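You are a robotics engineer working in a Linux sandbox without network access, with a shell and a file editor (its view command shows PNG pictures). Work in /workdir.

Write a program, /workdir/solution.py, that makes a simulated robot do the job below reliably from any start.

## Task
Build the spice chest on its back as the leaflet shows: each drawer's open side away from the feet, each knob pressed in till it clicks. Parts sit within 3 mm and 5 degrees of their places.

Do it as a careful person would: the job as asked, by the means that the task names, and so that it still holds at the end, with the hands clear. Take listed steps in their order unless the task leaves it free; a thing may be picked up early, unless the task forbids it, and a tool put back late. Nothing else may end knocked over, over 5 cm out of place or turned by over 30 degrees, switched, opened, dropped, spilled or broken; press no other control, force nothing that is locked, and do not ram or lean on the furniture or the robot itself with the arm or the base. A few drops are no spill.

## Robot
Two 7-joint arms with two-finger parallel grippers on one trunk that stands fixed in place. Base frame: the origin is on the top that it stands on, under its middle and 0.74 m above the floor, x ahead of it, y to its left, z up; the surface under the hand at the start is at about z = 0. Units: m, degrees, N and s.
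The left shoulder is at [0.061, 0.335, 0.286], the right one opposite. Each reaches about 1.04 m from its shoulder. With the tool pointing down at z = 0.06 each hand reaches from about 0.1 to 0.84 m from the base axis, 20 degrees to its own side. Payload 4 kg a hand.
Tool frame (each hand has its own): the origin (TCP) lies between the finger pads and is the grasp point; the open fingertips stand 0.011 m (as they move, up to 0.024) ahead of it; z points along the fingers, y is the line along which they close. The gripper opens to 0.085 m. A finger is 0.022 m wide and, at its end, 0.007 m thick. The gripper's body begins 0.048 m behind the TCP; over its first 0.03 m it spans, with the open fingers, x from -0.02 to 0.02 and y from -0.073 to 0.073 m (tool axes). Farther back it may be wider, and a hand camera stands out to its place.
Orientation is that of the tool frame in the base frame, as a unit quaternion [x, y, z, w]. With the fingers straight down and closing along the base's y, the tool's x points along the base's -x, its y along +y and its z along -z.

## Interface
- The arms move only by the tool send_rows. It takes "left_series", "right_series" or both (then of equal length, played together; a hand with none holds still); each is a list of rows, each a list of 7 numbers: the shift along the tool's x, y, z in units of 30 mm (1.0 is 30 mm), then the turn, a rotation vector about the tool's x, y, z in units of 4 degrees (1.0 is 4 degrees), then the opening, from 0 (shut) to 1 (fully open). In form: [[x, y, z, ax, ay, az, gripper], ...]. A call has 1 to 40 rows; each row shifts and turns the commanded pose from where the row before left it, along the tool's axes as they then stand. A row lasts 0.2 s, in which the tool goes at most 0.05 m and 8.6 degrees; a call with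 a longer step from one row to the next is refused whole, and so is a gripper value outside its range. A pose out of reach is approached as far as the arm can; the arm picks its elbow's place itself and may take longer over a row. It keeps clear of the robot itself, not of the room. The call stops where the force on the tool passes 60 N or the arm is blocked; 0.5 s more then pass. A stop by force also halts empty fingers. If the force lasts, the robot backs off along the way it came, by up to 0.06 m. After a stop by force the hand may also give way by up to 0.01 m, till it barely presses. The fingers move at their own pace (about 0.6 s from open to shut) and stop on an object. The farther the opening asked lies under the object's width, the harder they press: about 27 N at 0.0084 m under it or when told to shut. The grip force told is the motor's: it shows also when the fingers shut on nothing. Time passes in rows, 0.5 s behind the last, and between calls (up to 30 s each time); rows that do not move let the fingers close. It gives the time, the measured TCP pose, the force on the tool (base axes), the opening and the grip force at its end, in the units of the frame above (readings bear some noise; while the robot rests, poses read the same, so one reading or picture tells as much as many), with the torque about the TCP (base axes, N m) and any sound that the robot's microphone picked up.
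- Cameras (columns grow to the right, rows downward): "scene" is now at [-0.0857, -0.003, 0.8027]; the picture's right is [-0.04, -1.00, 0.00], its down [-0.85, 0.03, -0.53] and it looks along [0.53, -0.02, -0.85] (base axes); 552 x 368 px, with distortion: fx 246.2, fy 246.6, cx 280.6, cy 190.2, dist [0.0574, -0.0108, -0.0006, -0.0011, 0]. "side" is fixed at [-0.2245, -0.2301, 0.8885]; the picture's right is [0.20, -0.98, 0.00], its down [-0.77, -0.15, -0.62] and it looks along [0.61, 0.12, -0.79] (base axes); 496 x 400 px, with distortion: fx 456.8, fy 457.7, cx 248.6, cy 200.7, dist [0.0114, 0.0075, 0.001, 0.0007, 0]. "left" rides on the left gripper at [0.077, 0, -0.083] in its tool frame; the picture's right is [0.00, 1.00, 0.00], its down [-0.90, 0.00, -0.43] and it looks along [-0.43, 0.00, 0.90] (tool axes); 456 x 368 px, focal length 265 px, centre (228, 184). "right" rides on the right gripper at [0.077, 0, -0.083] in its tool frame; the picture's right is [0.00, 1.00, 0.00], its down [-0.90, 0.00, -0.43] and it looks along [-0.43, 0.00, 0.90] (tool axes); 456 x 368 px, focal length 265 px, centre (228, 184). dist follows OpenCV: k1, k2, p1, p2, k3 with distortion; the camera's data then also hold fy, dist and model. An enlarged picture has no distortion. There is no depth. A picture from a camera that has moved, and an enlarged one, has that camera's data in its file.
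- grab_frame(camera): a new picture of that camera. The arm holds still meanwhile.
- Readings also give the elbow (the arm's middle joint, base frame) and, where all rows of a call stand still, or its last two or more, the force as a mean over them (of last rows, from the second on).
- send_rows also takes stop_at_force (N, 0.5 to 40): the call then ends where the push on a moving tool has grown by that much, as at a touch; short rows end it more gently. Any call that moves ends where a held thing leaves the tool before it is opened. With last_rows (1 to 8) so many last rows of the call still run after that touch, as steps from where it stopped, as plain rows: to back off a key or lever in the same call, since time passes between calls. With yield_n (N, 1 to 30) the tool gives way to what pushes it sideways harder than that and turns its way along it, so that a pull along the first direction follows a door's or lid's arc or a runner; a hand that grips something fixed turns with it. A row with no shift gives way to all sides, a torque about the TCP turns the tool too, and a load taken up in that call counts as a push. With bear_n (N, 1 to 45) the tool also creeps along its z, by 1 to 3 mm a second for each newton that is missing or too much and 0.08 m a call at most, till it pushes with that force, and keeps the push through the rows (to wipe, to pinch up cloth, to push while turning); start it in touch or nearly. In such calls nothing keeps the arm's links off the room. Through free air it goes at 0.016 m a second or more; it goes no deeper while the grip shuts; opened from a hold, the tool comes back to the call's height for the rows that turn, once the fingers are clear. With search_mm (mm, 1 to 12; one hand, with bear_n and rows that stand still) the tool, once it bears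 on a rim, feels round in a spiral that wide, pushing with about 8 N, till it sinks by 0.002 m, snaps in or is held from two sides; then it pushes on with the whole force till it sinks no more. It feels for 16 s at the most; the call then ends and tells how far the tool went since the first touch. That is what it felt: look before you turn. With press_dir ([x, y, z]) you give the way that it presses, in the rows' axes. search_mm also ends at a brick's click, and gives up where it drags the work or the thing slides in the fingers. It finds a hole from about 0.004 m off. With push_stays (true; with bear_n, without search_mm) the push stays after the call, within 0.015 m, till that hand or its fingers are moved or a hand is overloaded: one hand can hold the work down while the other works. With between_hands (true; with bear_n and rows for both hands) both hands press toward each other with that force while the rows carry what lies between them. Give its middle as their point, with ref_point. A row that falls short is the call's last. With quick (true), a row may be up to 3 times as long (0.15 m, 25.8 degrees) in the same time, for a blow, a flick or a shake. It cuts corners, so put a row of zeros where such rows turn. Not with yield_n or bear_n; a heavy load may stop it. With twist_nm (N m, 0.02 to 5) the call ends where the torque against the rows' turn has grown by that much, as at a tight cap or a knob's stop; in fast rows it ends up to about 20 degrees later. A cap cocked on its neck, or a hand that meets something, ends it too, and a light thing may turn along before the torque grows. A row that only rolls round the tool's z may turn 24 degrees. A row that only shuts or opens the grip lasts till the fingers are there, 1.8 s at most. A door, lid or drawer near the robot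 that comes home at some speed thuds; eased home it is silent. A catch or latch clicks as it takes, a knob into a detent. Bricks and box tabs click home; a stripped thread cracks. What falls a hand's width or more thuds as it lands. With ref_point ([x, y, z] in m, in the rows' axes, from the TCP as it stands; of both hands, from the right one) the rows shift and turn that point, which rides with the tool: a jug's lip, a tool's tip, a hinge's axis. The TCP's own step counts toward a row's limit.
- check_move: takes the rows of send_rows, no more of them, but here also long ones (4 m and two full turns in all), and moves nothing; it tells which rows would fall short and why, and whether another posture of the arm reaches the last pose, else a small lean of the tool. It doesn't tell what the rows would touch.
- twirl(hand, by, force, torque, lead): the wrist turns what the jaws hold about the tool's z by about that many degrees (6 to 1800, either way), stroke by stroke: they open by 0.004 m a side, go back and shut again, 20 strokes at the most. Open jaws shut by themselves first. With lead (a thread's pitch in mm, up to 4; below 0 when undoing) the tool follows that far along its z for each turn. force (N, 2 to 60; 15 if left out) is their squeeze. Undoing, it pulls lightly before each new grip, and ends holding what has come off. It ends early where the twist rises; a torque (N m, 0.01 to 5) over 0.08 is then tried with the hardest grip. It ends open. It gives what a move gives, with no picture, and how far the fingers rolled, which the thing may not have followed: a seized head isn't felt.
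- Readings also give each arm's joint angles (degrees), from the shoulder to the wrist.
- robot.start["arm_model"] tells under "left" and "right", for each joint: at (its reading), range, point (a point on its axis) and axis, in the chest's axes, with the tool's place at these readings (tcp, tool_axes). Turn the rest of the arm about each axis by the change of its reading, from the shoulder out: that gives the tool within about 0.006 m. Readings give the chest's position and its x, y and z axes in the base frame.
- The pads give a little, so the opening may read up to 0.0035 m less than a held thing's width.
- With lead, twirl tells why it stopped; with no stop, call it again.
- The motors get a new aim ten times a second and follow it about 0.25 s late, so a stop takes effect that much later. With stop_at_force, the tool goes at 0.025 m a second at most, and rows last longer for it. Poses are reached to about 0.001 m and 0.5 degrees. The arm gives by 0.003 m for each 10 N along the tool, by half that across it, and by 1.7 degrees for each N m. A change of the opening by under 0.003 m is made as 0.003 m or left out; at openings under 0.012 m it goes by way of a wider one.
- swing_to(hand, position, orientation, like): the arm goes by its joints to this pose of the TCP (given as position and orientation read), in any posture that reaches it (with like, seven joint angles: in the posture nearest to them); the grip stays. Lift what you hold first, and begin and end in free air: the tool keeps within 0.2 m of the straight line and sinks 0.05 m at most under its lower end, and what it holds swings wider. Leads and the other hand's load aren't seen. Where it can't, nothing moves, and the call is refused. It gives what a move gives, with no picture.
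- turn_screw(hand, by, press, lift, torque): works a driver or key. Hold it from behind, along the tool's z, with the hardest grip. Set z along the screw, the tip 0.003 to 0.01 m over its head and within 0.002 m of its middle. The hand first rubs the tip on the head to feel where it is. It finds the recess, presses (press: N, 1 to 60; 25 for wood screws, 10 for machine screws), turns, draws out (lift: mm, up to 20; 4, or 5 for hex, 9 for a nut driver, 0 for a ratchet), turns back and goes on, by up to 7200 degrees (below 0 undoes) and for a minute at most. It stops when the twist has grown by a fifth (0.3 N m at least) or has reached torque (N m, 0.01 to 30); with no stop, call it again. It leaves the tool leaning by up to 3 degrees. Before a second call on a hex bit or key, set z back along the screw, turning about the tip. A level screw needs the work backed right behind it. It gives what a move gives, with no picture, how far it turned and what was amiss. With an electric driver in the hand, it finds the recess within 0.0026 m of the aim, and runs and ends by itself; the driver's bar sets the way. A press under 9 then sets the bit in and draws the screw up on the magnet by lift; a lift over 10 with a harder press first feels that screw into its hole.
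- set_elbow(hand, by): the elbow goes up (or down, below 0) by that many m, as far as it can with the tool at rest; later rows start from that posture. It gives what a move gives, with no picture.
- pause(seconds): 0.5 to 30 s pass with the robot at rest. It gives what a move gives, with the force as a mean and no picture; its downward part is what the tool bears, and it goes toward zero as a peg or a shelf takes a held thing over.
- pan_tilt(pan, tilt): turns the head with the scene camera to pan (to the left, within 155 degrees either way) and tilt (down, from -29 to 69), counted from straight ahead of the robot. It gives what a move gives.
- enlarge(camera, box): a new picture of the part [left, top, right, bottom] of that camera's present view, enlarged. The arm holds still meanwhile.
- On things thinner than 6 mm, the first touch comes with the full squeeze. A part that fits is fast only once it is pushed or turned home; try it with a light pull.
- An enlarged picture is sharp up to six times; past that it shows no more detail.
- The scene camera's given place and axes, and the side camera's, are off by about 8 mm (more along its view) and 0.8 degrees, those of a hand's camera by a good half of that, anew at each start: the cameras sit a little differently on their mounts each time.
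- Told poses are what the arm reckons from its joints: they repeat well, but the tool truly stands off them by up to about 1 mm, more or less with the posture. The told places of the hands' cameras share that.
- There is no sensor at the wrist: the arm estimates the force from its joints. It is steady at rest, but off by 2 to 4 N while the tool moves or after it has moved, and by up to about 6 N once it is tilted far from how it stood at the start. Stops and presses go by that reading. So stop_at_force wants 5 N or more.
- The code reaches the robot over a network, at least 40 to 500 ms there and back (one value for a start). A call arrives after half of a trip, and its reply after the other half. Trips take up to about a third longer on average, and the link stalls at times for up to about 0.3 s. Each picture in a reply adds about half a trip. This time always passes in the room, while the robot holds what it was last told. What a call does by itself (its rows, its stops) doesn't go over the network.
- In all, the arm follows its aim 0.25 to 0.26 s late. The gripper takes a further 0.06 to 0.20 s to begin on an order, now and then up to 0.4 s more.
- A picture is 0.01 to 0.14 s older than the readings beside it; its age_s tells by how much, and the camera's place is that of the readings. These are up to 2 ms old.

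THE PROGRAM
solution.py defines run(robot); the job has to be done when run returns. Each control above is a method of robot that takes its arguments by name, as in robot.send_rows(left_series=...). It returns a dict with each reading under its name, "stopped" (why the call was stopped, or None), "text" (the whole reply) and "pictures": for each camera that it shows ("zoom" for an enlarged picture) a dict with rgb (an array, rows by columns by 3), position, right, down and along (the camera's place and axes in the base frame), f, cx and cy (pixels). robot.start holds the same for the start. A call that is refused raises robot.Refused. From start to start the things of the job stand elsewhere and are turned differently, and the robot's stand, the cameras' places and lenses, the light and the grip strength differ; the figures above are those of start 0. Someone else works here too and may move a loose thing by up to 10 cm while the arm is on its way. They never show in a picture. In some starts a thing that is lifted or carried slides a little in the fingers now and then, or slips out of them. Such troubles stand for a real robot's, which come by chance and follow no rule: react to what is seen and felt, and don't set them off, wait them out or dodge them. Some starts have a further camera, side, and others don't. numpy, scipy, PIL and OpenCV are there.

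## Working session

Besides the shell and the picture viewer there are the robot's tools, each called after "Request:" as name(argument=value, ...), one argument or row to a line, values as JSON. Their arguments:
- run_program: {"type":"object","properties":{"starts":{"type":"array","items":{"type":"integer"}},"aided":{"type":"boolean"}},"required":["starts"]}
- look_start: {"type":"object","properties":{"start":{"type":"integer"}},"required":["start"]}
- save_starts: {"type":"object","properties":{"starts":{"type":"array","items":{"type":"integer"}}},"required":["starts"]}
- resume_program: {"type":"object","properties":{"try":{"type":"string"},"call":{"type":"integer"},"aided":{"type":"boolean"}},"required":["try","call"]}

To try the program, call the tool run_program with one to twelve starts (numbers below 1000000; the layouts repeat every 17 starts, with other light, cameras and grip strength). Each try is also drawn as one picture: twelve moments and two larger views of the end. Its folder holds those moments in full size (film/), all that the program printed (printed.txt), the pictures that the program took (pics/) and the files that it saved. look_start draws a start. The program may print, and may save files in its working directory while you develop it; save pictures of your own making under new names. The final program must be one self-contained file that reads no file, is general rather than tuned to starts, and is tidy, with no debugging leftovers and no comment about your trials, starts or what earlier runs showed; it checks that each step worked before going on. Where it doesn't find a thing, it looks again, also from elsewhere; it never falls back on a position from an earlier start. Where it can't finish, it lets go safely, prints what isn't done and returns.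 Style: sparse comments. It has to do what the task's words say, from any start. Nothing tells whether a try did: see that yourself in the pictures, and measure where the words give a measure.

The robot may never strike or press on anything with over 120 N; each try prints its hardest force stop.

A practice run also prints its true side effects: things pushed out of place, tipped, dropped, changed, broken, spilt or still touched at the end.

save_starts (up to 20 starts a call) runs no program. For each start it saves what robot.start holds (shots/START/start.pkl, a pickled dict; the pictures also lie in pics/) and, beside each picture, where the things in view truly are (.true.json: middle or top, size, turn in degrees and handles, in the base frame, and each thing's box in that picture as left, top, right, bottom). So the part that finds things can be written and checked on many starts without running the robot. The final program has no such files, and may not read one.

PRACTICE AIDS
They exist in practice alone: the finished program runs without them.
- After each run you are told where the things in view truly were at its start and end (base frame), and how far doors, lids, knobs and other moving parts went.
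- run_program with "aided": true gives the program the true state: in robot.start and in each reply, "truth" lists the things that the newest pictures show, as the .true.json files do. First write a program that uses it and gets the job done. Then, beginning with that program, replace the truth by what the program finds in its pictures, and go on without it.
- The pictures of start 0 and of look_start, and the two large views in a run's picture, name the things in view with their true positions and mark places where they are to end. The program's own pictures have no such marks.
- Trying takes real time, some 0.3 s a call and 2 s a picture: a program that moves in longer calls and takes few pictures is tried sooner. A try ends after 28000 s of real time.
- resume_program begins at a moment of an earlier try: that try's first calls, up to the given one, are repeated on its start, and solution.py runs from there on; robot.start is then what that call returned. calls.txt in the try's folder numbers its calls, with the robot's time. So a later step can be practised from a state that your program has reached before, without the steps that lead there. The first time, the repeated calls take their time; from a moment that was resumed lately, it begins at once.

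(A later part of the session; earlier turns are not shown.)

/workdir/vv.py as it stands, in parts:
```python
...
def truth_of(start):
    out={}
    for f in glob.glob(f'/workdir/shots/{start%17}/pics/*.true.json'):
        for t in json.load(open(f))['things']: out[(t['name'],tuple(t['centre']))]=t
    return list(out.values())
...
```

```bash
cd /workdir; cat src/i_build.py tail_dev.py; cat vv.py lg.sh ed.py; cat hook_trials.py | head -60
```

```text
# ---------------------------------------------------------------- building

PEG = 0.009
STEM = 0.016
PECKS = 0.0012 * np.array([(0, 0), (0, 0), (1, 0), (-1, 0), (0, 1), (0, -1), (2, 0), (-2, 0)])


class Builder(Planner):
    def held_boxes(self, arm):
        return [] if arm.held is None else [box.moved(arm.T @ arm.hold) for box in arm.held.shape.boxes]

    def gauge_chest(self, arm, view):
        """Measures the carcass as this hand's camera sees it; what is in it goes along."""
        boxes = self.boxes(self.chest) + self.held_boxes(arm)
        T = slide(CARCASS, levelled(self.chest.T), [view], boxes, 0.006, 2)
        T, share = fit(CARCASS, T, [view], boxes, 0.002, (0.01, 0.01, 0.0005, 0.001, 0.001, 0.2))
        self.log('chest', share, T)
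        if share < 0.55:
            raise Trouble('the carcass is not where it was')
        self.chest.T = T
        for thing in self.things:
            if thing.seat is not None:
                thing.T = T @ thing.seat

    def gauge_hold(self, arm, view):
        """Measures how the part sits in the fingers, in which it may have slid and turned."""
        shape, centre = arm.held.shape, shift(z=fingertip(arm.opening) - 0.01)
        if shape is KNOB:
            shape, doubt, slides = PINCHED_KNOB, (0.002, 0.0005, 0.002, 0.01, 0.1, 0.001), (0.006, 0.006, 30)
        else:
            doubt, slides = (0.003, 0.003, 0.003, 0.004, 0.03, 0.015), (0.014, 0.014, 20)
        best = fit(shape, view.tool @ arm.hold, [view], (), 0.002, doubt, slack=0.0004)
        slides = itertools.product(*[np.linspace(-span, span, 21) for span in slides])
        poses = view.tool @ centre @ np.array([shift(x, 0, z) @ spin('y', turn) for x, z, turn in slides]) @ inv(centre)
        other = fit(shape, sharpest(shape, poses @ arm.hold, [view], (), 0.0005), [view], (), 0.0015, doubt, slack=0.0004)
        T, share = other if other[1] > best[1] + 0.04 else best
        self.log('hold', share, untwist(inv(view.tool @ arm.hold) @ T) * (1000, 1000, 1000, 57, 57, 57), best[1], other[1])
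        arm.hold = inv(view.tool) @ T
        return share

    def sight(self, arm, thing):
        """Measures the part from where the hand hovers; False if it is not there."""
        boxes = self.boxes(thing)
        view = self.look(arm.name, thing.shape.bounds.moved(thing.T).corners(0.02))
        if thing.shape is KNOB:
            knobs = [knob for knob in find_knobs([view], boxes) if norm(knob.middle - thing.middle) < 0.02]
            T, share = (knobs[0].T, 1.0) if knobs else (thing.T, 0.0)
        else:
            T, share = settle(thing.shape, levelled(thing.T, thing.T[2, 3]), [view], boxes, 0.006)
        self.log('sight', share, untwist(inv(thing.T) @ T) * (1000, 1000, 1000, 57, 57, 57))
        if share > 0.6:
            thing.T = T
        return share > 0.6

    def pick(self, arm, thing, grip, q):
        """Takes the part; False if it turned out to stand otherwise than planned for."""
        self.travel(arm, q, grip.opening)
        self.follow(arm, [], rest=1)
        planned = thing.T
        if not self.sight(arm, thing):
            self.things.remove(thing)
            self.log('missing', thing)
            return False
        distance, angle = gap(planned, thing.T)
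        if distance > 0.005 or angle > 8:
            return False
        T = thing.T @ grip.T
        self.move(arm, T @ shift(z=-0.035), exact=True)
        reply = self.feel(arm, T)
        if reply['stopped'] and gap(arm.T, T)[0] > 0.002:
            self.move(arm, T @ shift(z=-HOVER))
            raise Trouble(f'the fingers met something on the way to a {thing.shape.name}')
        self.open(arm, 0)
        self.log('grip', arm.opening, grip.width, untwist(inv(T) @ arm.T) * (1000, 1000, 1000, 57, 57, 57))
        arm.held, arm.hold = thing, grip.hold
        self.move(arm, raised(T, lift_of(thing.shape)))
        return True

    def let_go(self, arm, T):
        """Opens the fingers a little and leaves the part at T."""
        thing, arm.held = arm.held, None
        thing.T = T
        self.open(arm, arm.opening + RELEASE + 0.002)

    def land(self, arm, goals):
        """Brings the held part above the best of the goals, and returns that."""
        landings = self.landings(arm, arm.held, arm.hold, arm.opening, goals)
        if not landings:
            raise Trouble(f'the {arm.name} hand cannot bring the {arm.held.shape.name} to its place')
        self.travel(arm, landings[0][2])
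        return landings[0][1]

    def set_down(self, arm, goal):
        self.land(arm, [goal])
        T = goal @ inv(arm.hold)
        self.move(arm, raised(T, 0.015))
        self.feel(arm, T, 6)
        arm.held.relaid = True
        self.let_go(arm, goal)
        self.move(arm, raised(arm.T, 0.05))

    def descend(self, arm, T):
        """Comes down to just above T in small steps, each making good the error of the one before."""
        for height in (0.0045, 0.003, 0.0015):
            self.follow(arm, line(arm.aim, raised(T, height), 0.002), rest=1)
            self.log('near', untwist(inv(raised(T, height)) @ arm.T) * (1000, 1000, 1000, 57, 57, 57))
            arm.aim = blend(arm.aim, arm.T, 0.6)

    def slide_in(self, arm, seat):
        """Lowers the held board or drawer into its place, trying a little aside where it catches on the rim."""
        thing = arm.held
        for ahead, aside in PECKS:
            view = self.look(arm.name)
            self.gauge_hold(arm, view)
            self.gauge_chest(arm, view)
            T = self.chest.T @ seat @ shift(0.7 * ahead, 0.7 * aside) @ inv(arm.hold)
            rise = self.shortfall(thing, T, arm.opening)
            self.move(arm, raised(T, DEPTH + 0.009))
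            self.descend(arm, raised(T, DEPTH + 0.001))
            self.log('above', arm, seat)
            reply = self.feel(arm, raised(T, DEPTH - 0.008), 6, 0.001)
            self.log('down', reply['text'], rise, (arm.T[:3, 3] - T[:3, 3]) * 1000, arm.force)
            if arm.T[2, 3] < T[2, 3] + DEPTH - 0.005:
                hold = arm.hold
                if thing.shape.half[0] > 0.08:
                    self.gauge_hold(arm, self.look(arm.name))
                if gap(hold, arm.hold)[1] < 2:
                    for _ in range(2):
                        if arm.T[2, 3] > T[2, 3] + (rise or 0) + 0.002:
                            reply = self.feel(arm, raised(T, rise or -0.002), 10)
                            self.log('down', reply['text'], rise, (arm.T[:3, 3] - T[:3, 3]) * 1000, arm.force)
                    if arm.T[2, 3] < T[2, 3] + (rise or 0) + 0.003:
                        return
            self.move(arm, raised(arm.T, T[2, 3] + DEPTH + 0.03 - arm.T[2, 3]))
            self.follow(arm, [], rest=1)
        raise Trouble(f'the {thing.shape.name} does not go in')

    def sight_hole(self, arm, hole, view):
        """The camera's place and its line of sight to the middle of the hole."""
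        boxes = [box for knob in self.fitted(KNOB) for box in knob.boxes()] + self.held_boxes(arm)
        T = slide(HOLE, hole, [view], boxes, 0.006, 0)
        T, share = fit(HOLE, T, [view], boxes, 0.0015, (0.005, 0.005, 0.001, 1e-5, 1e-5, 1e-5), slack=0.0003)
        self.log('hole', share, (T[:3, 3] - hole[:3, 3]) * 1000)
        if share < 0.6:
            raise Trouble('a hole is not where it should be')
        return view.T[:3, 3], unit(apply(T, (0, 0, DEPTH)) - view.T[:3, 3])

    def locate_hole(self, hole, sights):
        """Where the lines of sight meet, near the level of the drawers' fronts."""
        weights = [np.eye(3) - np.outer(way, way) for _, way in sights] + [np.diag((0, 0, 0.03))]
        points = [eye for eye, _ in sights] + [(0, 0, RIM)]
        mouth = np.linalg.solve(sum(weights), sum(W @ point for W, point in zip(weights, points)))
        self.log('mouth', mouth * 1000)
        return rigid(hole[:3, :3], mouth - (0, 0, DEPTH))

    def press_in(self, arm, seat):
        """Sets the held knob's peg in its hole and presses till it clicks."""
        hole = self.chest.T @ seat @ shift(z=-DEPTH - STEM)
        close = lambda T, shape: shape.bounds.moved(T).corners(0.005)
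        self.gauge_hold(arm, self.look(arm.name, close(arm.T @ arm.hold, KNOB)))
        steep = self.sight_hole(arm, hole, self.look(arm.name, close(hole, HOLE)))
        hole = self.locate_hole(hole, [steep])
        home = lambda: hole @ shift(z=DEPTH + STEM) @ inv(arm.hold)
        for ahead, aside in PECKS:
            self.move(arm, raised(home(), PEG + 0.007))
            self.follow(arm, [], rest=1)
            view = self.look(arm.name, np.vstack([close(hole, HOLE), close(arm.T @ arm.hold, KNOB)]))
            self.gauge_hold(arm, view)
            hole = self.locate_hole(hole, [steep, self.sight_hole(arm, hole, view)])
            T = shift(*apply(spin('z', heading(steep[1])), (ahead, aside, 0))) @ home()
            self.descend(arm, raised(T, PEG))
            self.log('above', arm, seat)
            self.heard = ''
            for force, left in ((6, PEG - 0.0006), (10, PEG - 0.004)):
                if arm.T[2, 3] > T[2, 3] + PEG - 0.004:
                    reply = self.feel(arm, raised(T, 0.002), force, 0.001)
                    self.log('down', reply['text'], (arm.T[:3, 3] - T[:3, 3]) * 1000, arm.force)
                if arm.T[2, 3] > T[2, 3] + left:
                    break
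            else:
                if not self.clicked():
                    reply = self.feel(arm, raised(T, -0.006), 18, 0.001)
                    self.log('down', reply['text'], (arm.T[:3, 3] - T[:3, 3]) * 1000, arm.force, self.heard)
                return inv(self.chest.T) @ hole @ shift(z=DEPTH + STEM)
        raise Trouble('a knob does not find its hole')

    def clicked(self):
        return self.heard.rfind('snap') > self.heard.rfind('pop')

    def thumb(self, knob):
        """Presses a knob that stands in its hole home with the shut fingertips."""
        top = apply(self.chest.T @ knob.seat, (0, 0, 0.007))
        poses = [shift(*top) @ facing(yaw) @ shift(z=-fingertip(0) - 0.02) for yaw in range(0, 360, 30)]
        arm = self.visit(poses, opening=0.0)
        if arm is None:
            raise Trouble('no hand can press a knob')
        T = shift(*top) @ facing(heading(-arm.T[:3, 0])) @ shift(z=-fingertip(0))
        for force in (25, 32, 40):
            if not self.clicked():
                self.move(arm, raised(T, 0.008), exact=True)
                reply = self.feel(arm, raised(T, -0.016), force, 0.001)
                self.log('thumb', (arm.T[:3, 3] - T[:3, 3]) * 1000, arm.force, self.heard)
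        self.move(arm, raised(T, 0.04))

    def insert(self, arm, seat):
        thing = arm.held
        seat = inv(self.chest.T) @ self.land(arm, alike(thing.shape, self.chest.T @ seat))
        self.follow(arm, [], rest=1)
        if thing.shape is KNOB:
            seat = self.press_in(arm, seat)
        else:
            self.slide_in(arm, seat)
        self.let_go(arm, self.chest.T @ seat)
        thing.seat = seat
        self.move(arm, raised(arm.T, 0.06))
        if thing.shape is KNOB and not self.clicked():
            self.thumb(thing)
        self.log('done', arm, seat)

    def fitted(self, *shapes):
        return [thing for thing in self.things if thing.shape in shapes and thing.seat is not None]

    def recover(self):
        for arm in self.arms:
            thing, arm.held = arm.held, None
            if thing:
                self.open(arm, 0.03)
                self.move(arm, raised(arm.T, max(0.2 - arm.T[2, 3], 0.03)))
                self.log('lost', thing, arm)
                if thing.shape in BOARDS:
                    views = self.overlook(thing.middle, 0.3)
                    thing.T, share = settle(thing.shape, thing.T, views, self.boxes(thing), 0.012)
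                    if share < 0.6:
                        raise Trouble('board lost')
                else:
                    self.things.remove(thing)
                    self.last_seen = (arm.T @ arm.hold)[:3, 3]

    def install(self, shape, seat):
        self.last_seen = None
        for _ in range(12):
            if not self.loose(shape):
                self.hunt(f'a {shape.name}', lambda: self.loose(shape), self.last_seen)
            thing = min(self.loose(shape), key=lambda each: (not each.relaid, norm(each.middle - self.chest.middle)))
            self.last_seen = thing.middle
            if shape in DRAWERS and not thing.known:
                if not self.tell_drawer(thing):
                    self.things.remove(thing)
                    self.log('missing', thing)
                continue
            (arm, grip, q), stopover = self.plan(thing, alike(shape, self.chest.T @ seat))
            self.log('plan', shape.name, arm.name, grip.cost, stopover is not None)
            try:
                if self.pick(arm, thing, grip, q):
                    if stopover is None:
                        return self.insert(arm, seat)
                    self.set_down(arm, stopover)
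            except Slipped:
                self.recover()
        raise Trouble(f'a {shape.name} is not in its place')

    def build(self):
        self.take_stock()
        self.finish(0)

    def finish(self, first):
        knobs = [(KNOB, seat @ shift(x, 0, DEPTH + STEM)) for shape, seat in STEPS for x in shape.holes]
        for n, (shape, seat) in list(enumerate(STEPS + knobs))[first:]:
            self.log('step', n)
            self.install(shape, seat)
        for arm in self.arms:
            self.park(arm)


import io, os, pickle, sys, traceback
np.set_printoptions(suppress=True, linewidth=200, precision=2)
SHAPES = {s.name: s for s in (CARCASS, EASEL, KNOB, RACK, BLOCK) + BOARDS + DRAWERS}
class Spy:
    def __init__(s, robot):
        s._r = robot; s.start = dict(robot.start); s.Refused = robot.Refused; s.n = 0; s.last = robot.start
    def __getattr__(s, name):
        def f(**a):
            s.n += 1
            try: reply = getattr(s._r, name)(**a)
            except s.Refused as e:
                s.n -= 1; note('REFUSED', name, str(e)[:200]); raise
            if 'clock' in reply: s.last = reply
            if reply.get('stopped') or reply.get('heard'): note('  call', s.n, name, brief(reply['text']))
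            return reply
        return f
LOG = open('log.txt', 'w')
def note(*a): print(*a, file=LOG, flush=True)
def brief(text): return ' '.join(l for l in text.split('\n') if not l.startswith(('left_', 'right_', 'chest', 'head', 'clock', 'left joints', 'right joints'))).replace('; the commanded pose is now the measured one', '')[:300]
class Dev(Builder):
    views = []; states = {}
    def look(s, *a, **k):
        v = super().look(*a, **k); s.views.append((s.robot.n, v)); return v
    def truth(s, camera):
        tr = s.robot.grab_frame(camera=camera)['truth']; return tr['things'] if isinstance(tr, dict) else tr
    def state(s):
        return dict(things=[(t.shape.name, {k: v for k, v in t.__dict__.items() if k != 'shape'}) for t in s.things], cameras={n: dict(c.__dict__) for n, c in s.cameras.items()},
                    ground=getattr(s, 'ground', None), n=s.robot.n, grips=[a.grip for a in s.arms], busy=s.arms.index(s.busy))
    def log(s, what, *a):
        aided = 'truth' in s.robot.start
        if what == 'step': s.states[a[0]] = pickle.dumps(s.state()); pickle.dump(s.states, open('states.pkl', 'wb'))
        if what in ('above', 'done'):
            if not aided or not os.path.exists('/workdir/dev_truth'): return
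            arm, seat = a
            tr = s.truth(arm.name)
            ch = [t for t in tr if 'carcass' in t['name']]
            if not ch: return
            C = flat(*ch[0]['centre'][:2], ch[0]['yaw']); P = C @ seat
            tr = [t for t in tr if 'carcass' not in t['name']]
            t = max(tr, key=lambda t: t['centre'][2] - 5 * norm(np.array(t['centre'][:2]) - P[:2, 3]))
            a = (t['name'], apply(inv(P), t['centre']) * 1000, (t['yaw'] - heading(P[:3, 0]) + 90) % 180 - 90, t.get('tilt'))
        if what in ('lost', 'missing'):
            th = a[0]; key = th.shape.name
            a = (key, 'was', th.middle * 1000, *([] if len(a) < 2 else ['hand', a[1].T[:3, 3] * 1000]))
            if aided: a += tuple((t['centre'], t['yaw'], t.get('tilt')) for t in s.truth('scene') if key in t['name'])
        if what == 'chest': a = (a[0], a[1][:3, 3] * 1000, heading(a[1][:3, 0]))
        if what == 'down': a = a[1:]
        note(f'[{s.robot.n} {s.robot.last["clock"]:.0f}s]', what, *[round(float(x), 4) if isinstance(x, (float, np.floating)) else x for x in a])
def run(robot):
    spy = Spy(robot); resumed = robot.start['clock'] > 1
    if resumed:
        folder, step = open('/workdir/dev_resume').read().split()[:2]
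        st = pickle.loads(pickle.load(open(f'/workdir/runs/{folder}/states.pkl', 'rb'))[int(step)])
        spy.start['pictures'] = {n: dict(f=1, cx=0, cy=0, rgb=np.zeros((2, 2, 3))) for n in st['cameras']}
    b = Dev(spy)
    try:
        if resumed:
            for n, c in st['cameras'].items(): b.cameras[n].__dict__.update(c)
            for name, d in st['things']:
                t = Thing(SHAPES[name], d['T']); t.__dict__.update(d); b.things.append(t)
            b.easel, b.chest = b.things[:2]; b.unknown = []; b.ground = st['ground']; spy.n = st['n']; b.busy = b.arms[st['busy']]
            for arm, g in zip(b.arms, st['grips']): arm.grip = g
            if os.path.exists('/workdir/dev_hook.py'): exec(open('/workdir/dev_hook.py').read(), globals(), locals())
            b.finish(int(step))
        else:
            b.build()
    except Exception:
        traceback.print_exc(file=LOG); print(traceback.format_exc()[-200:])
    note('calibration', [(untwist(c.mount) * (1000, 1000, 1000, 57, 57, 57)).round(2) for c in b.cameras.values()])
    pack = lambda k, x: cv2.imencode('.png', np.ascontiguousarray(x))[1] if k == 'rgb' else cv2.imencode('.png', (x * 5000).astype(np.uint16))[1] if k == 'clear' else x
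    out = {'views': [(t, {k: pack(k, x) for k, x in v.__dict__.items() if k not in ('image', 'camera', 'fingers')}, v.camera.name, [(b_.T, b_.half) for b_ in v.fingers]) for t, v in b.views]}
    out['cameras'] = {n: c.__dict__ for n, c in b.cameras.items()}
    out['things'] = [(t.shape.name, t.T, t.seat) for t in b.things]
    pickle.dump(out, open('views.pkl', 'wb'))
    print('clock', b.robot.last['clock'], 'calls', b.robot.n, 'pictures', len(b.views))
from core import *
import pickle,glob,sys,time
from PIL import Image
def loadv(path):
    d=pickle.load(open(path+'/views.pkl','rb')); cams={}
    for n,c in d['cameras'].items():
        cams[n]=Camera.__new__(Camera); cams[n].__dict__.update(c)
    views=[]
    for tag,vd,name,fing in d['views']:
        v=View.__new__(View); v.__dict__.update(vd); v.rgb=cv2.imdecode(vd['rgb'],-1); v.clear=cv2.imdecode(vd['open'],-1).astype(np.float32)*9 if 'open' in vd else cv2.imdecode(vd['clear'],-1).astype(np.float32)/5000
        v.image=cv2.GaussianBlur(v.rgb.astype(np.float32),(0,0),0.7); v.camera=cams[name]; v.fingers=[Box(*b) for b in fing]; v.tag=tag
        views.append(v)
    return d,cams,views
def overlay(v,items,boxes=(),k=2,reach=0.0005,shade=True):
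    im=(v.rgb*(.6+.4*v.mask()[...,None]) if shade else v.rgb).astype(np.uint8); im=cv2.resize(im,None,fx=k,fy=k,interpolation=cv2.INTER_CUBIC)
    for shape,T in items:
        o=observe(shape,T,v,boxes,reach)
        if o is None: continue
        px=v.project(apply(T,o[0])); e=abs(((px-o[1])*o[2]).sum(1)); sl=max(0.8,0.0003*v.f/norm(v.T[:3,3]-T[:3,3]))
        for p,ok,ee in zip(px,o[3],e):
            cv2.circle(im,tuple(((p+.5)*k-.5).round().astype(int)),1,(0,255,0) if ok and ee<sl else (255,0,255) if ok else (0,0,255),-1)
    return im
def sheet(ims,cols,path='/tmp/m.png'):
    h=max(i.shape[0] for i in ims); w=max(i.shape[1] for i in ims); rows=-(-len(ims)//cols)
    out=np.zeros((rows*h,cols*w,3),np.uint8)
    for n,i in enumerate(ims): out[n//cols*h:n//cols*h+i.shape[0],n%cols*w:n%cols*w+i.shape[1]]=i
    Image.fromarray(out).save(path)
import json,os
def truth_of(start):
    out={}
    for f in glob.glob(f'/workdir/shots/{start%17}/pics/*.true.json'):
        for t in json.load(open(f))['things']: out[(t['name'],tuple(t['centre']))]=t
    return list(out.values())
SH={s.name: s for s in (CARCASS, EASEL, KNOB, RACK, BLOCK) + BOARDS + DRAWERS}
def things_of(d):
    out=[]
    for n,T,seat in d['things']:
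        t=Thing(SH[n],T); t.seat=seat; out.append(t)
    return out
def wire(im,v,shape,T,col=(0,255,255),k=1):
    for box in shape.boxes:
        c=v.project(box.moved(T).corners())
        for i in range(8):
            for j in (1,2,4):
                if not i&j: cv2.line(im,tuple((c[i]*k).round().astype(int)),tuple((c[i|j]*k).round().astype(int)),col,1)
    return im
def tell(shape,T):
    th=Thing(shape,T); return (th.middle*1000).round(0).tolist(), round(heading(T[:3,0])), round(np.degrees(np.arccos(np.clip(T[2,2],-1,1))))
#!/bin/bash
# lg.sh folder [pattern]: condensed log
grep -v "^ *[~^]" /workdir/runs/$1/log.txt | sed 's/stopped in row/row/; s/: the force on the tool changed.*//; s/turned walnut//' | grep -E "${2:-.}" | cut -c1-${3:-150}
def sub(path, old, new, count=1):
    path='/workdir/src/'+path if '/' not in path else path
    s=open(path).read(); assert old in s, (path, old[:70]); open(path,'w').write(s.replace(old,new,count))

def between(path,a,b,new):
    p='/workdir/src/'+path; s=open(p).read(); i=s.index(a); j=s.index(b,i) if b else len(s); open(p,'w').write(s[:i]+new+s[j:])
def experiment(b):
    def true_of(th,cam,near):
        tr=[t for t in b.truth(cam) if th.shape.name in t['name']]
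        return min(tr,key=lambda t:norm(np.array(t['centre'])-near)) if tr else None
    for n in range(16):
        pool=b.loose(DEEP_DRAWER,SHALLOW_DRAWER) if n%2==0 else b.loose(KNOB)
        pool=pool or b.loose(KNOB)
        th=min(pool,key=lambda t:norm(t.middle[:2]-(0.4,-0.15)))
        picks=b.picks(th)
        if not picks: b.things.remove(th); continue
        _,arm,g,q=picks[0]; t0=None
        try:
            if not b.pick(arm,th,g,q): continue
            t0=b.robot.last['clock']; T0=arm.T; out=[]
            for k in range(4):
                exp=(arm.T@arm.hold@th.shape.bounds.T)[:3,3]; t=true_of(th,arm.name,exp)
                out.append(t and ((np.array(t['centre'])-exp)*1000).round(0).tolist()+[t['tilt']])
                if k<3: b.move(arm,shift(-0.08*(k%2==0)*(k<2),0,0.03*(k<2))@T0)
            note('TRIAL',n,th.shape.name,out,round(b.robot.last['clock']-t0))
            b.feel(arm,th.T@inv(arm.hold),6); b.let_go(arm,th.T); b.move(arm,raised(arm.T,.06))
        except Slipped:
            note('TRIAL',n,th.shape.name,'SLIP',t0 and round(b.robot.last['clock']-t0,1),arm.T[:3,3].round(3),b.robot.last[arm.name+'_finger_force'])
            arm.held=None; b.open(arm,.05); b.move(arm,raised(arm.T,.08)); t=true_of(th,'scene',th.middle); note('   now',t and (t['centre'],t['yaw'],t['tilt']))
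            b.things.remove(th); b.notice(b.overlook(th.middle,.33))
experiment(b); raise SystemError
```

View /workdir/start0/pics/000_scene.png

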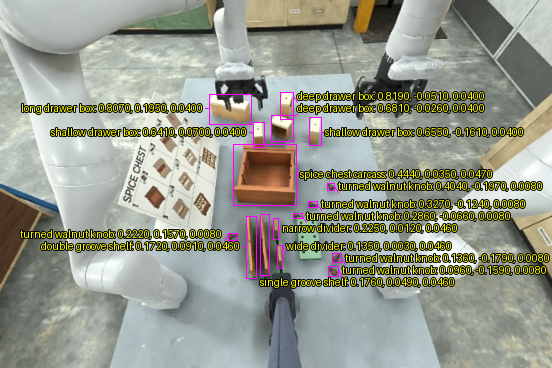

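```bash
cd /workdir; ls runs | tail -40; cat t_a.py; cat mock.py | head -80; cat t_plan.py | head -50; ./lg.sh 018_start1 | head -150
```

```text
002_start7
003_start7
004_start7
005_start7
006_start7
007_start0
007_start2
008_start1
008_start11
008_start12
008_start14
008_start3
008_start4
008_start6
008_start8
009_start2
009_start7
010_start2
010_start7
011_start7
012_start0
012_start2
012_start7
012_start9
013_start7
014_start7
015_start0
015_start2
015_start4
015_start9
016_start0
016_start2
016_start4
016_start9
017_start0
018_start1
018_start3
018_start5
018_start6
019_start0
from vv import *
np.set_printoptions(suppress=True,precision=1)
d,cams,views=loadv('runs/018_start3'); things=things_of(d)
c=np.array([.265,.225,.09])
vs=[v for v in views if v.tag>=72 and v.sees(np.array([[.293,.261,.091]]))[0]]
print([v.tag for v in vs]); vs=vs[:5]
for rep in range(3):
    t0=time.time(); poses,sc=search(SINGLE_SHELF,vs,things,c); print(round(time.time()-t0,1),sc,[tell(SINGLE_SHELF,T) for T in poses[:3]])
T,share=fit(SINGLE_SHELF,poses[0],vs,[b for t in things for b in t.boxes()],0.003,FREE,slack=0.001); print(tell(SINGLE_SHELF,T),share)
ims=[wire(v.rgb.copy(),v,SINGLE_SHELF,T) for v in vs[:3]]
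for v in vs[:3]:
    cl=Clues(v,'red',things); im=np.dstack([(cl.patches>0)*200,(cl.distances.min(0)==0)*255,(cl.patches<0)*90]).astype(np.uint8); ims.append(im)
sheet(ims,3)
"""Kinematic stand-in: follows rows with min-norm IK; no pictures."""
from core import *
import pickle
class Mock:
    class Refused(Exception): pass
    def __init__(s, start):
        s.start=pickle.load(open(f'/workdir/shots/{start}/start.pkl','rb')); s.arms={n:Arm(n,s.start) for n in ('left','right')}
        for a in s.arms.values(): a.T=a.forward(a.q[None])[0][0]
        s.rows=0; s.swings=0
    def reply(s):
        d={'stopped':None,'text':''}
        for n,a in s.arms.items():
            d.update({n+'_position':a.T[:3,3],n+'_orientation':Rotation.from_matrix(a.T[:3,:3]).as_quat(),n+'_joint angles':np.degrees(a.q),n+'_opening':a.opening,n+'_force':[0,0,0]})
        return d
    def send_rows(s,**k):
        for n,a in s.arms.items():
            for r in k.get(n+'_series',[]):
                assert norm(r[:3])*.03<=.05 and norm(r[3:6])*4<=8.6
                a.T=a.T@twist(np.r_[np.array(r[:3])*.03,np.radians(np.array(r[3:6])*4)]); a.q=a.solve([a.T],seed=a.q)[0][0]; a.opening=r[6]*.085; s.rows+=1
        return s.reply()
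    def swing_to(s,hand,position,orientation,like):
        s.arms[hand].q=np.radians(like); s.swings+=1; return s.reply()
    def pause(s,**k): return s.reply()
    pan_tilt=pause
from mock import *
from vv import truth_of
import time,sys
def world(st):
    m=Mock(st); s=Planner(m); truth=truth_of(st); rng=np.random.default_rng(st)
    v=View(m.start['pictures']['scene'],s.cameras['scene'],np.zeros((0,4)))
    E,_=find_easel(v); s.things=[Thing(EASEL,levelled(E))] if E is not None else []; s.unknown=[]
    seen=set()
    for t in truth:
        T=flat(*t['centre'][:2],t['yaw']); n=t['name']
        if 'carcass' in n: s.chest=Thing(CARCASS,T); s.things.append(s.chest)
        elif 'turned' in n: s.things.append(Thing(KNOB,shift(*apply(spin('z',t['yaw']+51),(-0.009,0,0)))@lying(*t['centre'][:2],t['yaw']+51)))
        for sh in BOARDS+DRAWERS:
            if n.startswith(sh.name): s.things.append(Thing(sh,raised(T,FLOOR*(sh in BOARDS))))
        if 'single' in n: s.things.append(Thing(RACK,T))
    s.ground=cv2.convexHull(np.array([t.middle for t in s.things]+[a.base for a in s.arms])[:,:2].astype(np.float32))
    return m,s
def show(s,th,goals):
    t0=time.time()
    try:
        (arm,g,q),stop=s.plan(th,goals); s.busy=arm
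        return f"{th.shape.name[:2]}:{arm.name[0]}{g.cost:.1f}{'' if stop is None else '*'}{'' if arm.caution==1 else '!'+str(arm.caution)}"
    except Trouble as e: return f"{th.shape.name[:2]}:FAIL{th.middle[:2].round(2)}"
if __name__=='__main__':
  for st in map(int,sys.argv[1:]):
    m,s=world(st); out=[]; t0=time.time()
    for shape,seat in STEPS:
        th=s.loose(shape)[0]; out.append(show(s,th,alike(shape,s.chest.T@seat))); th.seat=seat; th.T=s.chest.T@seat
    for shape,seat in STEPS:
        for x in shape.holes:
            if not s.loose(KNOB): continue
            th=min(s.loose(KNOB),key=lambda t:norm(t.middle-s.chest.middle)); k=seat@shift(x,0,DEPTH+.016); out.append(show(s,th,alike(KNOB,s.chest.T@k))); th.seat=k; th.T=s.chest.T@k
    print(st,*out,round(time.time()-t0),'s',flush=True)
[59 174s] groove 1 0.9176 0.0125
[59 174s] step 0
[59 174s] plan single groove shelf left 0.0 False
[62 183s] sight 0.8765 [ 0.48 -0.54 -0.01 -0.01 -0.   -0.1 ]
[65 190s] grip 0.008 0.008 [-0.25 -0.1   0.63  0.09 -0.24  0.28]
[70 200s] hold 0.9221 [-0.95 -0.29 -0.77  0.01 -0.03  0.07] 0.9221 0.9079
[70 200s] chest 0.9466 [470.57  -5.07  -0.09] 0.0028
[72 204s] near [-0.43  0.33  0.77 -0.1   0.12  0.04]
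[73 206s] near [-0.43  0.33 -1.03 -0.1   0.12  0.04]
[74 207s] near [ 0.87  0.13  0.27  0.35 -0.45  0.04]
[75 207s] above single groove shelf [  1.   -0.6 123. ] 0.0 0
[76 211s] down 0.0 [-0.53  0.17 72.33] [0.4 1.3 0.7]
[77 211s] hold 0.9067 [ 0.32  0.03  0.04  0.   -0.   -0.06] 0.9067 0.82
[78 217s] down 0.0 [-0.23 -0.03 -1.17] [0.3 0.2 3.8]
[81 221s] done single groove shelf [ 0.  -0.6 40. ] 0.0 0
[81 221s] step 1
[81 221s] plan double groove shelf left 0.0 False
[84 227s] sight 0.8994 [-0.53  0.19 -0.04  0.01  0.01 -0.04]
[87 234s] grip 0.008 0.008 [-0.34  0.26  0.41  0.23 -0.03 -0.25]
[93 245s] hold 0.9459 [ 0.39  0.3   0.14 -0.    0.06 -0.06] 0.9459 0.8588
[93 245s] chest 0.928 [470.59  -4.91  -0.25] 0.0202
[95 250s] near [ 0.57  0.1  -0.   -0.    0.04  0.08]
[96 251s] near [-0.33 -0.2  -0.4  -0.    0.04  0.08]
[97 252s] near [-0.04  0.2  -0.   -0.    0.04  0.08]
[98 252s] above double groove shelf [  1.    0.5 122. ] 0.0 0
[99 256s] down 0.0 [ 0.37 -0.1  71.6 ] [0.1 0.9 1.2]
[100 256s] hold 0.9189 [-0.86 -0.07 -0.04  0.   -0.32 -0.19] 0.9189 0.6829
[101 262s] down 0.0 [ 0.27  0.1  -0.3 ] [-0.5  0.9  6.9]
[104 266s] done double groove shelf [ 0.   0.5 40. ] 0.0 0
[104 266s] step 2
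[104 266s] plan wide divider left 0.0 False
[107 273s] sight 1.0 [ 0.17  0.46 -0.04  0.01  0.    0.57]
[110 280s] grip 0.008 0.008 [ 0.33  0.1  -0.26 -0.07  0.24 -0.01]
[115 289s] hold 0.9035 [ 1.19 -0.14  1.31 -0.14 -2.43 -0.48] 0.8534 0.9035
[115 289s] chest 0.9796 [470.66  -4.54  -0.13] -0.0223
[117 294s] near [-0.06  0.12 -0.58 -0.19 -0.18  0.13]
[118 295s] near [-0.21 -0.08  0.72 -0.19 -0.18  0.13]
[119 296s] near [ 0.02 -0.18 -0.08  0.31  0.3  -0.34]
[120 296s] above wide divider [  0.4  -1.  121. ] 1.0 3
  call 121 send_rows row 7 (left hand)
[121 300s] down 0.0 [ 0.38 -0.12 80.28] [ 0.4 -0.3  1.8]
[124 302s] hold 0.9469 [ 0.02  0.   -0.14  0.    0.03 -0.12] 0.9469 0.9381
[124 302s] chest 0.9764 [470.8   -4.62  -0.17] -0.0181
[126 307s] near [-0.25 -0.05  0.02  0.05  0.1   0.1 ]
[127 308s] near [-0.03 -0.25 -0.47  0.05  0.1   0.1 ]
[128 310s] near [-0.05 -0.55  0.23 -0.35 -0.46  0.09]
[129 310s] above wide divider [  1.4  -1.  121. ] 0.0 2
[130 314s] down 0.0 [-0.15 -0.35 71.77] [0.9 0.3 1.5]
[131 318s] down 0.0 [-0.25 -1.75  1.67] [-0.9 -2.3  6.9]
[135 324s] done wide divider [-1.6 -0.  40. ] 1.0 0
[135 324s] step 3
[135 324s] plan narrow divider left 0.0 False
[138 330s] sight 0.9111 [-0.8   0.44 -0.02 -0.01  0.   -1.54]
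[141 336s] grip 0.008 0.008 [-0.46 -0.9   0.27 -0.12  0.01  0.1 ]
[146 345s] hold 0.8205 [ 0.52  0.28 -0.45  0.02  0.24  0.26] 0.8205 0.8205
[146 345s] chest 0.9901 [470.79  -4.97   0.02] 0.0498
[148 350s] near [-0.35  0.36  0.57 -0.04 -0.08  0.11]
[149 351s] near [-0.56  0.16 -0.13 -0.04 -0.08  0.11]
[150 352s] near [ 0.54 -0.84 -0.43 -0.04 -0.08  0.11]
[151 352s] above narrow divider [ -1.7  -2.  124. ] 0.0 0
  call 152 send_rows row 10 (left hand)
[152 356s] down 0.0 [-0.56 -0.24 76.43] [-0.3 -0.3 -0.3]
[155 359s] hold 0.7652 [ 0.27  0.16  0.11  0.04 -0.23  0.21] 0.7652 0.7652
[155 359s] chest 0.9851 [470.86  -4.55  -0.16] 0.0396
[157 364s] near [ 0.15 -0.16 -0.02  0.01  0.26  0.05]
[158 365s] near [ 0.35 -0.16 -0.62  0.01 -0.23  0.05]
[159 366s] near [-0.66 -0.75  0.49  0.17  0.42  0.05]
[160 366s] above narrow divider [  0.3  -2.  123. ] 0.0 0
[161 370s] down 0.0 [-0.84  0.25 72.52] [-0.6 -0.7  1.4]
[162 375s] down 0.0 [-0.94  0.55 -0.58] [-0.1  0.5  4.1]
[165 378s] done narrow divider [ 0.3  0.  40. ] 0.0 0
[165 378s] step 4
[167 383s] hollow long drawer -1 1.0 0.0116
[167 383s] plan long drawer left 1.0 False
[170 391s] sight 0.914 [-0.23 -0.58 -0.19 -0.01  0.01 -0.  ]
[173 398s] grip 0.0508 0.051 [ 1.04  0.12 -0.88  0.2  -0.1   0.22]
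[178 407s] hold 0.7895 [-1.96  0.02 -2.07  0.02  0.75  0.08] 0.7444 0.7895
[178 407s] chest 0.9435 [471.03  -5.11   0.17] 0.1364
[180 411s] near [ 0.06  0.5  -0.01  0.13 -0.02 -0.04]
[181 412s] near [ 0.17  0.1   0.33  0.13 -0.02 -0.04]
[182 414s] near [ 0.47 -0.9   0.   -0.32 -0.02 -0.1 ]
[183 414s] above long drawer box [  2.    0.4 123. ] 0.0 1
[184 418s] down 0.016 [-0.94  0.2  72.52] [-1.1  1.3  1.5]
[185 418s] hold 0.8571 [ 0.79 -0.    0.4   0.01 -0.53 -0.11] 0.8571 0.8647
[186 423s] down 0.016 [-0.84 -0.2  16.02] [ 1.1 -1.1  0.8]
[189 427s] done long drawer box [ 0.  -0.6 40. ] 0.0 0
[189 427s] step 5
[192 433s] hollow deep drawer 1 0.9942 0.013
[192 433s] plan deep drawer right 0.0 False
[199 466s] sight 0.8721 [-0.66 -0.56 -0.05  0.02 -0.02  0.41]
[202 474s] grip 0.0428 0.043 [-0.28 -0.11 -0.4  -0.02 -0.16  0.01]
[208 487s] hold 0.7812 [ 0.34 -0.01  0.14  0.02  0.12  0.03] 0.7812 0.7812
[208 487s] chest 0.7119 [472.32  -4.94   0.3 ] 0.3907
[210 491s] near [-0.3   0.3   0.57 -0.21 -0.24 -0.21]
[211 493s] near [ 0.1  -0.2  -0.03  0.36  0.33  0.25]
[212 494s] near [ 0.4  -0.2  -0.03 -0.21 -0.24 -0.21]
[213 494s] above deep drawer box [  1.4  -0.6 122. ] 0.0 0
[214 498s] down 0.018 [-0.6   0.3  71.73] [-1.3 -0.3  2.4]
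[215 502s] down 0.018 [-0.2   0.2  17.13] [-1.9  0.8  1.9]
[218 505s] done deep drawer box [ 0.4 -0.6 40. ] 0.0 0
[218 505s] step 6
[220 512s] hollow deep drawer 1 0.8343 0.4438
[220 512s] plan deep drawer right 3.0 True
[225 530s] sight 0.9812 [-0.5   0.37 -0.05 -0.01 -0.01 -0.38]
[228 537s] grip 0.0428 0.043 [-0.68 -0.55 -0.39  0.02  0.18 -0.23]
[235 557s] plan deep drawer left 0.0 False
[243 588s] sight 0.8582 [ 2.04 -1.06 -0.11  0.   -0.    0.16]
[248 598s] grip 0.0428 0.043 [-0.2  -0.49  0.51 -0.19  0.16 -0.12]
[253 608s] hold 0.8063 [-0.89  0.23  0.43  0.21  0.35 -0.01] 0.8063 0.8063
[253 608s] chest 0.8133 [471.53  -5.43   0.01] 0.0151
[255 613s] near [-0.47  0.38 -0.39  0.21  0.1   0.25]
[256 614s] near [ 0.02 -0.32  0.31 -0.24  0.21 -0.32]
[257 616s] near [ 0.12  0.58  0.22 -0.02 -0.13  0.02]
[258 616s] above deep drawer box [  0.6  -0.6 123. ] 0.0 0
[259 620s] down 0.018 [-0.37 -0.48 72.79] [-1.1  1.1 -0.9]
[260 624s] down 0.018 [ 0.03 -0.48 18.69] [-3.5  1.2  2.9]
[263 628s] done deep drawer box [ 0.6 -0.6 40. ] 0.0 0
[263 628s] step 7
[266 639s] hollow shallow drawer -1 0.9881 0.0256
[266 639s] plan shallow drawer left 0.0 False
[269 646s] sight 0.8113 [ 0.17 -0.31  0.01 -0.01  0.    0.12]
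[272 652s] grip 0.0348 0.035 [ 0.33  0.26 -0.08  0.08  0.08  0.06]
[278 665s] hold 0.8158 [-0.96 -0.13 -0.31  0.    0.21 -0.11] 0.8158 0.8355
[278 665s] chest 0.7143 [471.36  -5.51   0.05] 0.0011
[280 670s] near [-0.31  0.52  0.3  -0.12 -0.2  -0.12]
[281 671s] near [-0.41 -0.38 -0.2   0.34  0.25 -0.12]
[282 673s] near [ 0.79  0.03 -0.09 -0.23 -0.2   0.45]
[283 673s] above shallow drawer box [  1.4  -0.5 123. ] 0.0 0
[284 677s] down 0.018 [-0.51  0.07 71.19] [0.1 0.  0.7]
[285 680s] down 0.018 [-0.61  0.17 18.49] [-1.2  0.1  0.9]
[288 684s] done shallow drawer box [-0.6 -0.5 40. ] 0.0 0
[288 684s] step 8
[291 692s] hollow shallow drawer -1 0.9762 0.0102
[291 692s] plan shallow drawer left 5.0 False
[295 698s] sight 0.96 [ 0.28  0.11 -0.07  0.   -0.02  0.11]
[298 705s] grip 0.078 0.078 [0.04 0.38 0.25 0.18 0.2  0.2 ]
[303 715s] hold 0.8347 [ 0.54 -0.7   0.23 -0.01 -0.1  -0.27] 0.8347 0.6875
[303 715s] chest 0.8442 [471.54  -5.63   0.13] -0.2182
[305 719s] near [-0.33 -0.38  0.13 -0.03  0.06  0.18]
[306 721s] near [ 0.17  1.22 -0.08  0.31  0.06 -0.21]
[307 722s] near [ 0.1  -0.18 -0.57 -0.07 -0.04  0.07]
[308 722s] above shallow drawer box [ -0.4  -1.5 123. ] 0.0 0
[309 726s] down 0.022 [-0.38  0.46 71.67] [1.  0.5 3.6]
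[310 730s] down 0.022 [-0.18  0.26 22.27] [1.6 1.9 5.4]
[313 733s] done shallow drawer box [-0.4 -0.5 40. ] 0.0 0
[313 733s] step 9
[313 733s] plan knob right 2.1333 False
[322 769s] sight 1.0 [-0.57 -1.14  0.89  0.25 -0.72  0.07]
[327 779s] grip 0.0196 0.02 [ 0.12 -0.12  0.22 -0.08 -0.1  -0.06]
[331 789s] hold 0.9635 [ 0.2  -0.07  0.31 -0.23 -0.96  0.  ] 0.9635 0.9632
```

```bash
cd /workdir; ./lg.sh 018_start1 | sed -n 150,215p; python3 - <<'E'
from vv import *
for s in range(17):
    t=[t for t in truth_of(s) if 'carcass' in t['name']][0]; r=[t for t in truth_of(s) if 'single' in t['name']]
    print(s,t['centre'],t['yaw'],r and (r[0]['centre'],r[0]['yaw']))
E
```

```text
[331 789s] hold 0.9635 [ 0.2  -0.07  0.31 -0.23 -0.96  0.  ] 0.9635 0.9632
[332 789s] hole 1.0 [ 1.16 -0.24  0.66]
[332 789s] mouth [428.38 -48.84  86.  ]
[335 794s] hold 1.0 [-0.    0.03  0.01 -0.18  0.01 -0.  ] 1.0 1.0
[335 794s] hole 1.0 [-1.29 -0.12 -0.73]
[335 794s] mouth [427.79 -48.92  85.51]
[336 797s] near [-0.45  0.38 -0.18 -0.02 -0.07  0.01]
[337 799s] near [ 0.18  0.63  0.6  -0.02 -0.07  0.01]
[338 800s] near [ 0.21 -0.65 -0.59 -0.02 -0.07  0.01]
[339 800s] above  knob [1.15 0.72 1.  ] -8.0 0
[340 804s] down [ 0.13 -0.02  1.85] [ 0.4 -0.8  3.9]
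[341 806s] down [0.03 0.38 1.35] [ 0.5 -2.1 15.7] 
  call 348 send_rows heard: snap row 23 (right hand)
[348 824s] thumb [0.31 0.72 0.06] [-1.   0.3  3.4] snap
[350 825s] done  knob [ 0.71 -0.38 -8.38] -9.0 0
[350 825s] step 10
[350 825s] plan knob left 5.7856 True
[358 860s] sight 1.0 [-0.08  1.02 -0.31 -0.3  -3.14 -0.56]
[363 869s] grip 0.024 0.0277 [ 0.27 -0.32 -0.24 -0.07  0.1   0.19]
[370 887s] plan knob right 0.0 False
[379 925s] sight 1.0 [-0.3  -2.34  0.73  0.77  0.76  0.1 ]
[383 934s] grip 0.0192 0.02 [-0.2  -0.09  0.39 -0.04  0.08 -0.03]
[388 945s] hold 0.9789 [ 2.3  -0.14 -0.12  0.09 -0.97 -0.  ] 0.9789 1.0
[389 945s] hole 1.0 [1.07 1.76 0.87]
[389 945s] mouth [515.52 -48.21  86.  ]
[392 950s] hold 1.0 [-1.33  0.06 -0.64 -0.04 -0.64 -0.  ] 1.0 1.0
[392 950s] hole 1.0 [ 0.09  0.32 -0.05]
[392 950s] mouth [515.42 -48.51  85.58]
[393 954s] near [ 0.5   0.14  0.39  0.13 -0.01  0.02]
[394 955s] near [ 0.01  0.31  0.1   0.13 -0.01  0.02]
[395 956s] near [-0.38  0.15 -0.25  0.13 -0.01  0.02]
[396 956s] above  knob [-0.14 -1.8   1.  ] -16.0 0
[397 960s] down [-0.21 -0.22  2.01] [1.8 1.5 1.9]
[398 963s] down [-0.01  0.38  1.21] [-0.3 -0.2 14. ] 
  call 405 send_rows heard: snap row 25 (right hand)
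[405 979s] thumb [ 0.77  0.61 -0.01] [ 0.1 -2.1  6. ] snap
[407 981s] done  knob [-1.26 -0.29 -8.45] -16.0 0
[407 981s] step 11
[407 981s] plan knob right 0.35 False
[413 1002s] sight 1.0 [-0.48  0.33  0.29  1.2   0.37  0.89]
[416 1009s] grip 0.0192 0.02 [ 0.94  0.72  0.19  0.11 -0.13  0.13]
[421 1026s] hold 1.0 [ 0.05 -0.1  -0.42 -0.08 -4.32 -0.  ] 1.0 1.0
[422 1026s] hole 1.0 [1.4  0.39 0.5 ]
[422 1026s] mouth [429.27   7.22  86.  ]
[425 1032s] hold 1.0 [-0.07 -0.01 -0.01 -0.02  0.03  0.  ] 1.0 1.0
[425 1032s] hole 1.0 [-0.02  0.13 -0.05]
[425 1032s] mouth [429.16   7.19  85.84]
[426 1035s] near [-0.2  -0.02 -0.21 -0.06  0.07 -0.19]
[427 1036s] near [ 0.1   0.05  0.2  -0.06  0.07 -0.19]
[428 1038s] near [-0.2  -0.02 -0.21  0.23  0.01  0.37]
[429 1038s] above  knob [ 0.57 -1.41  1.  ] -14.0 0
[430 1041s] down [-0.17  0.06  1.68] [-0.2 -0.1  0.8]
[431 1044s] down [-0.07  0.86  0.48] [-0.9  0.  13.1] 
  call 438 send_rows heard: snap row 25 (right hand)
[438 1060s] thumb [ 0.14  1.11 -0.18] [-1.  -0.7  7.2] snap
[440 1062s] done  knob [-0.16 -0.77 -8.71] -14.0 0
[440 1062s] step 12
[440 1062s] plan knob right 0.0 False
[444 1073s] sight 1.0 [-0.3   0.5  -0.11  2.02  1.16 -1.25]
[449 1083s] grip 0.0192 0.02 [-0.41  0.17  0.19  0.2   0.14 -0.39]
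[453 1094s] hold 0.9839 [ 0.6  -0.12 -0.99 -0.4  -1.31 -0.  ] 0.9839 0.9839
[454 1094s] hole 1.0 [1.5  0.58 0.58]
[454 1094s] mouth [515.95   7.55  86.  ]
[457 1100s] hold 0.9838 [-0.17  0.   -0.06  0.03 -0.13 -0.  ] 0.9838 0.9839
[457 1100s] hole 1.0 [-0.42 -0.34 -0.39]
[457 1100s] mouth [515.63   7.41  85.66]
0 [0.444, 0.035, 0.047] 84.0 ([0.176, 0.049, 0.046], 5.0)
1 [0.47, -0.004, 0.047] 0.0 ([0.182, 0.079, 0.046], -15.0)
2 [0.207, 0.16, 0.047] 7.0 ([0.435, 0.497, 0.046], -82.0)
3 [0.274, 0.23, 0.047] -81.0 ([0.399, 0.493, 0.046], -88.0)
4 [0.296, 0.23, 0.047] -90.0 ([0.321, 0.496, 0.046], -92.0)
5 [0.275, 0.141, 0.047] 178.0 ([0.393, 0.458, 0.046], -104.0)
6 [0.315, -0.019, 0.047] 9.0 ([0.27, 0.228, 0.046], -87.0)
7 [0.314, -0.033, 0.047] -96.0 ([0.343, 0.199, 0.046], -80.0)
8 [0.296, -0.07, 0.047] -90.0 ([0.329, 0.237, 0.046], -85.0)
9 [0.564, -0.091, 0.047] 93.0 ([0.258, -0.028, 0.046], -1.0)
10 [0.293, 0.261, 0.047] -4.0 ([0.348, 0.53, 0.046], -94.0)
11 [0.474, -0.12, 0.047] -90.0 ([0.241, -0.026, 0.046], 3.0)
12 [0.152, 0.15, 0.047] -87.0 ([0.318, 0.431, 0.046], -87.0)
13 [0.279, 0.119, 0.047] -91.0 ([0.335, 0.4, 0.046], -89.0)
14 [0.28, 0.235, 0.047] -89.0 ([0.339, 0.481, 0.046], -86.0)
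15 [0.293, 0.227, 0.047] -90.0 ([0.315, 0.507, 0.046], -90.0)
16 [0.296, 0.23, 0.047] -90.0 ([0.355, 0.494, 0.046], -93.0)
```

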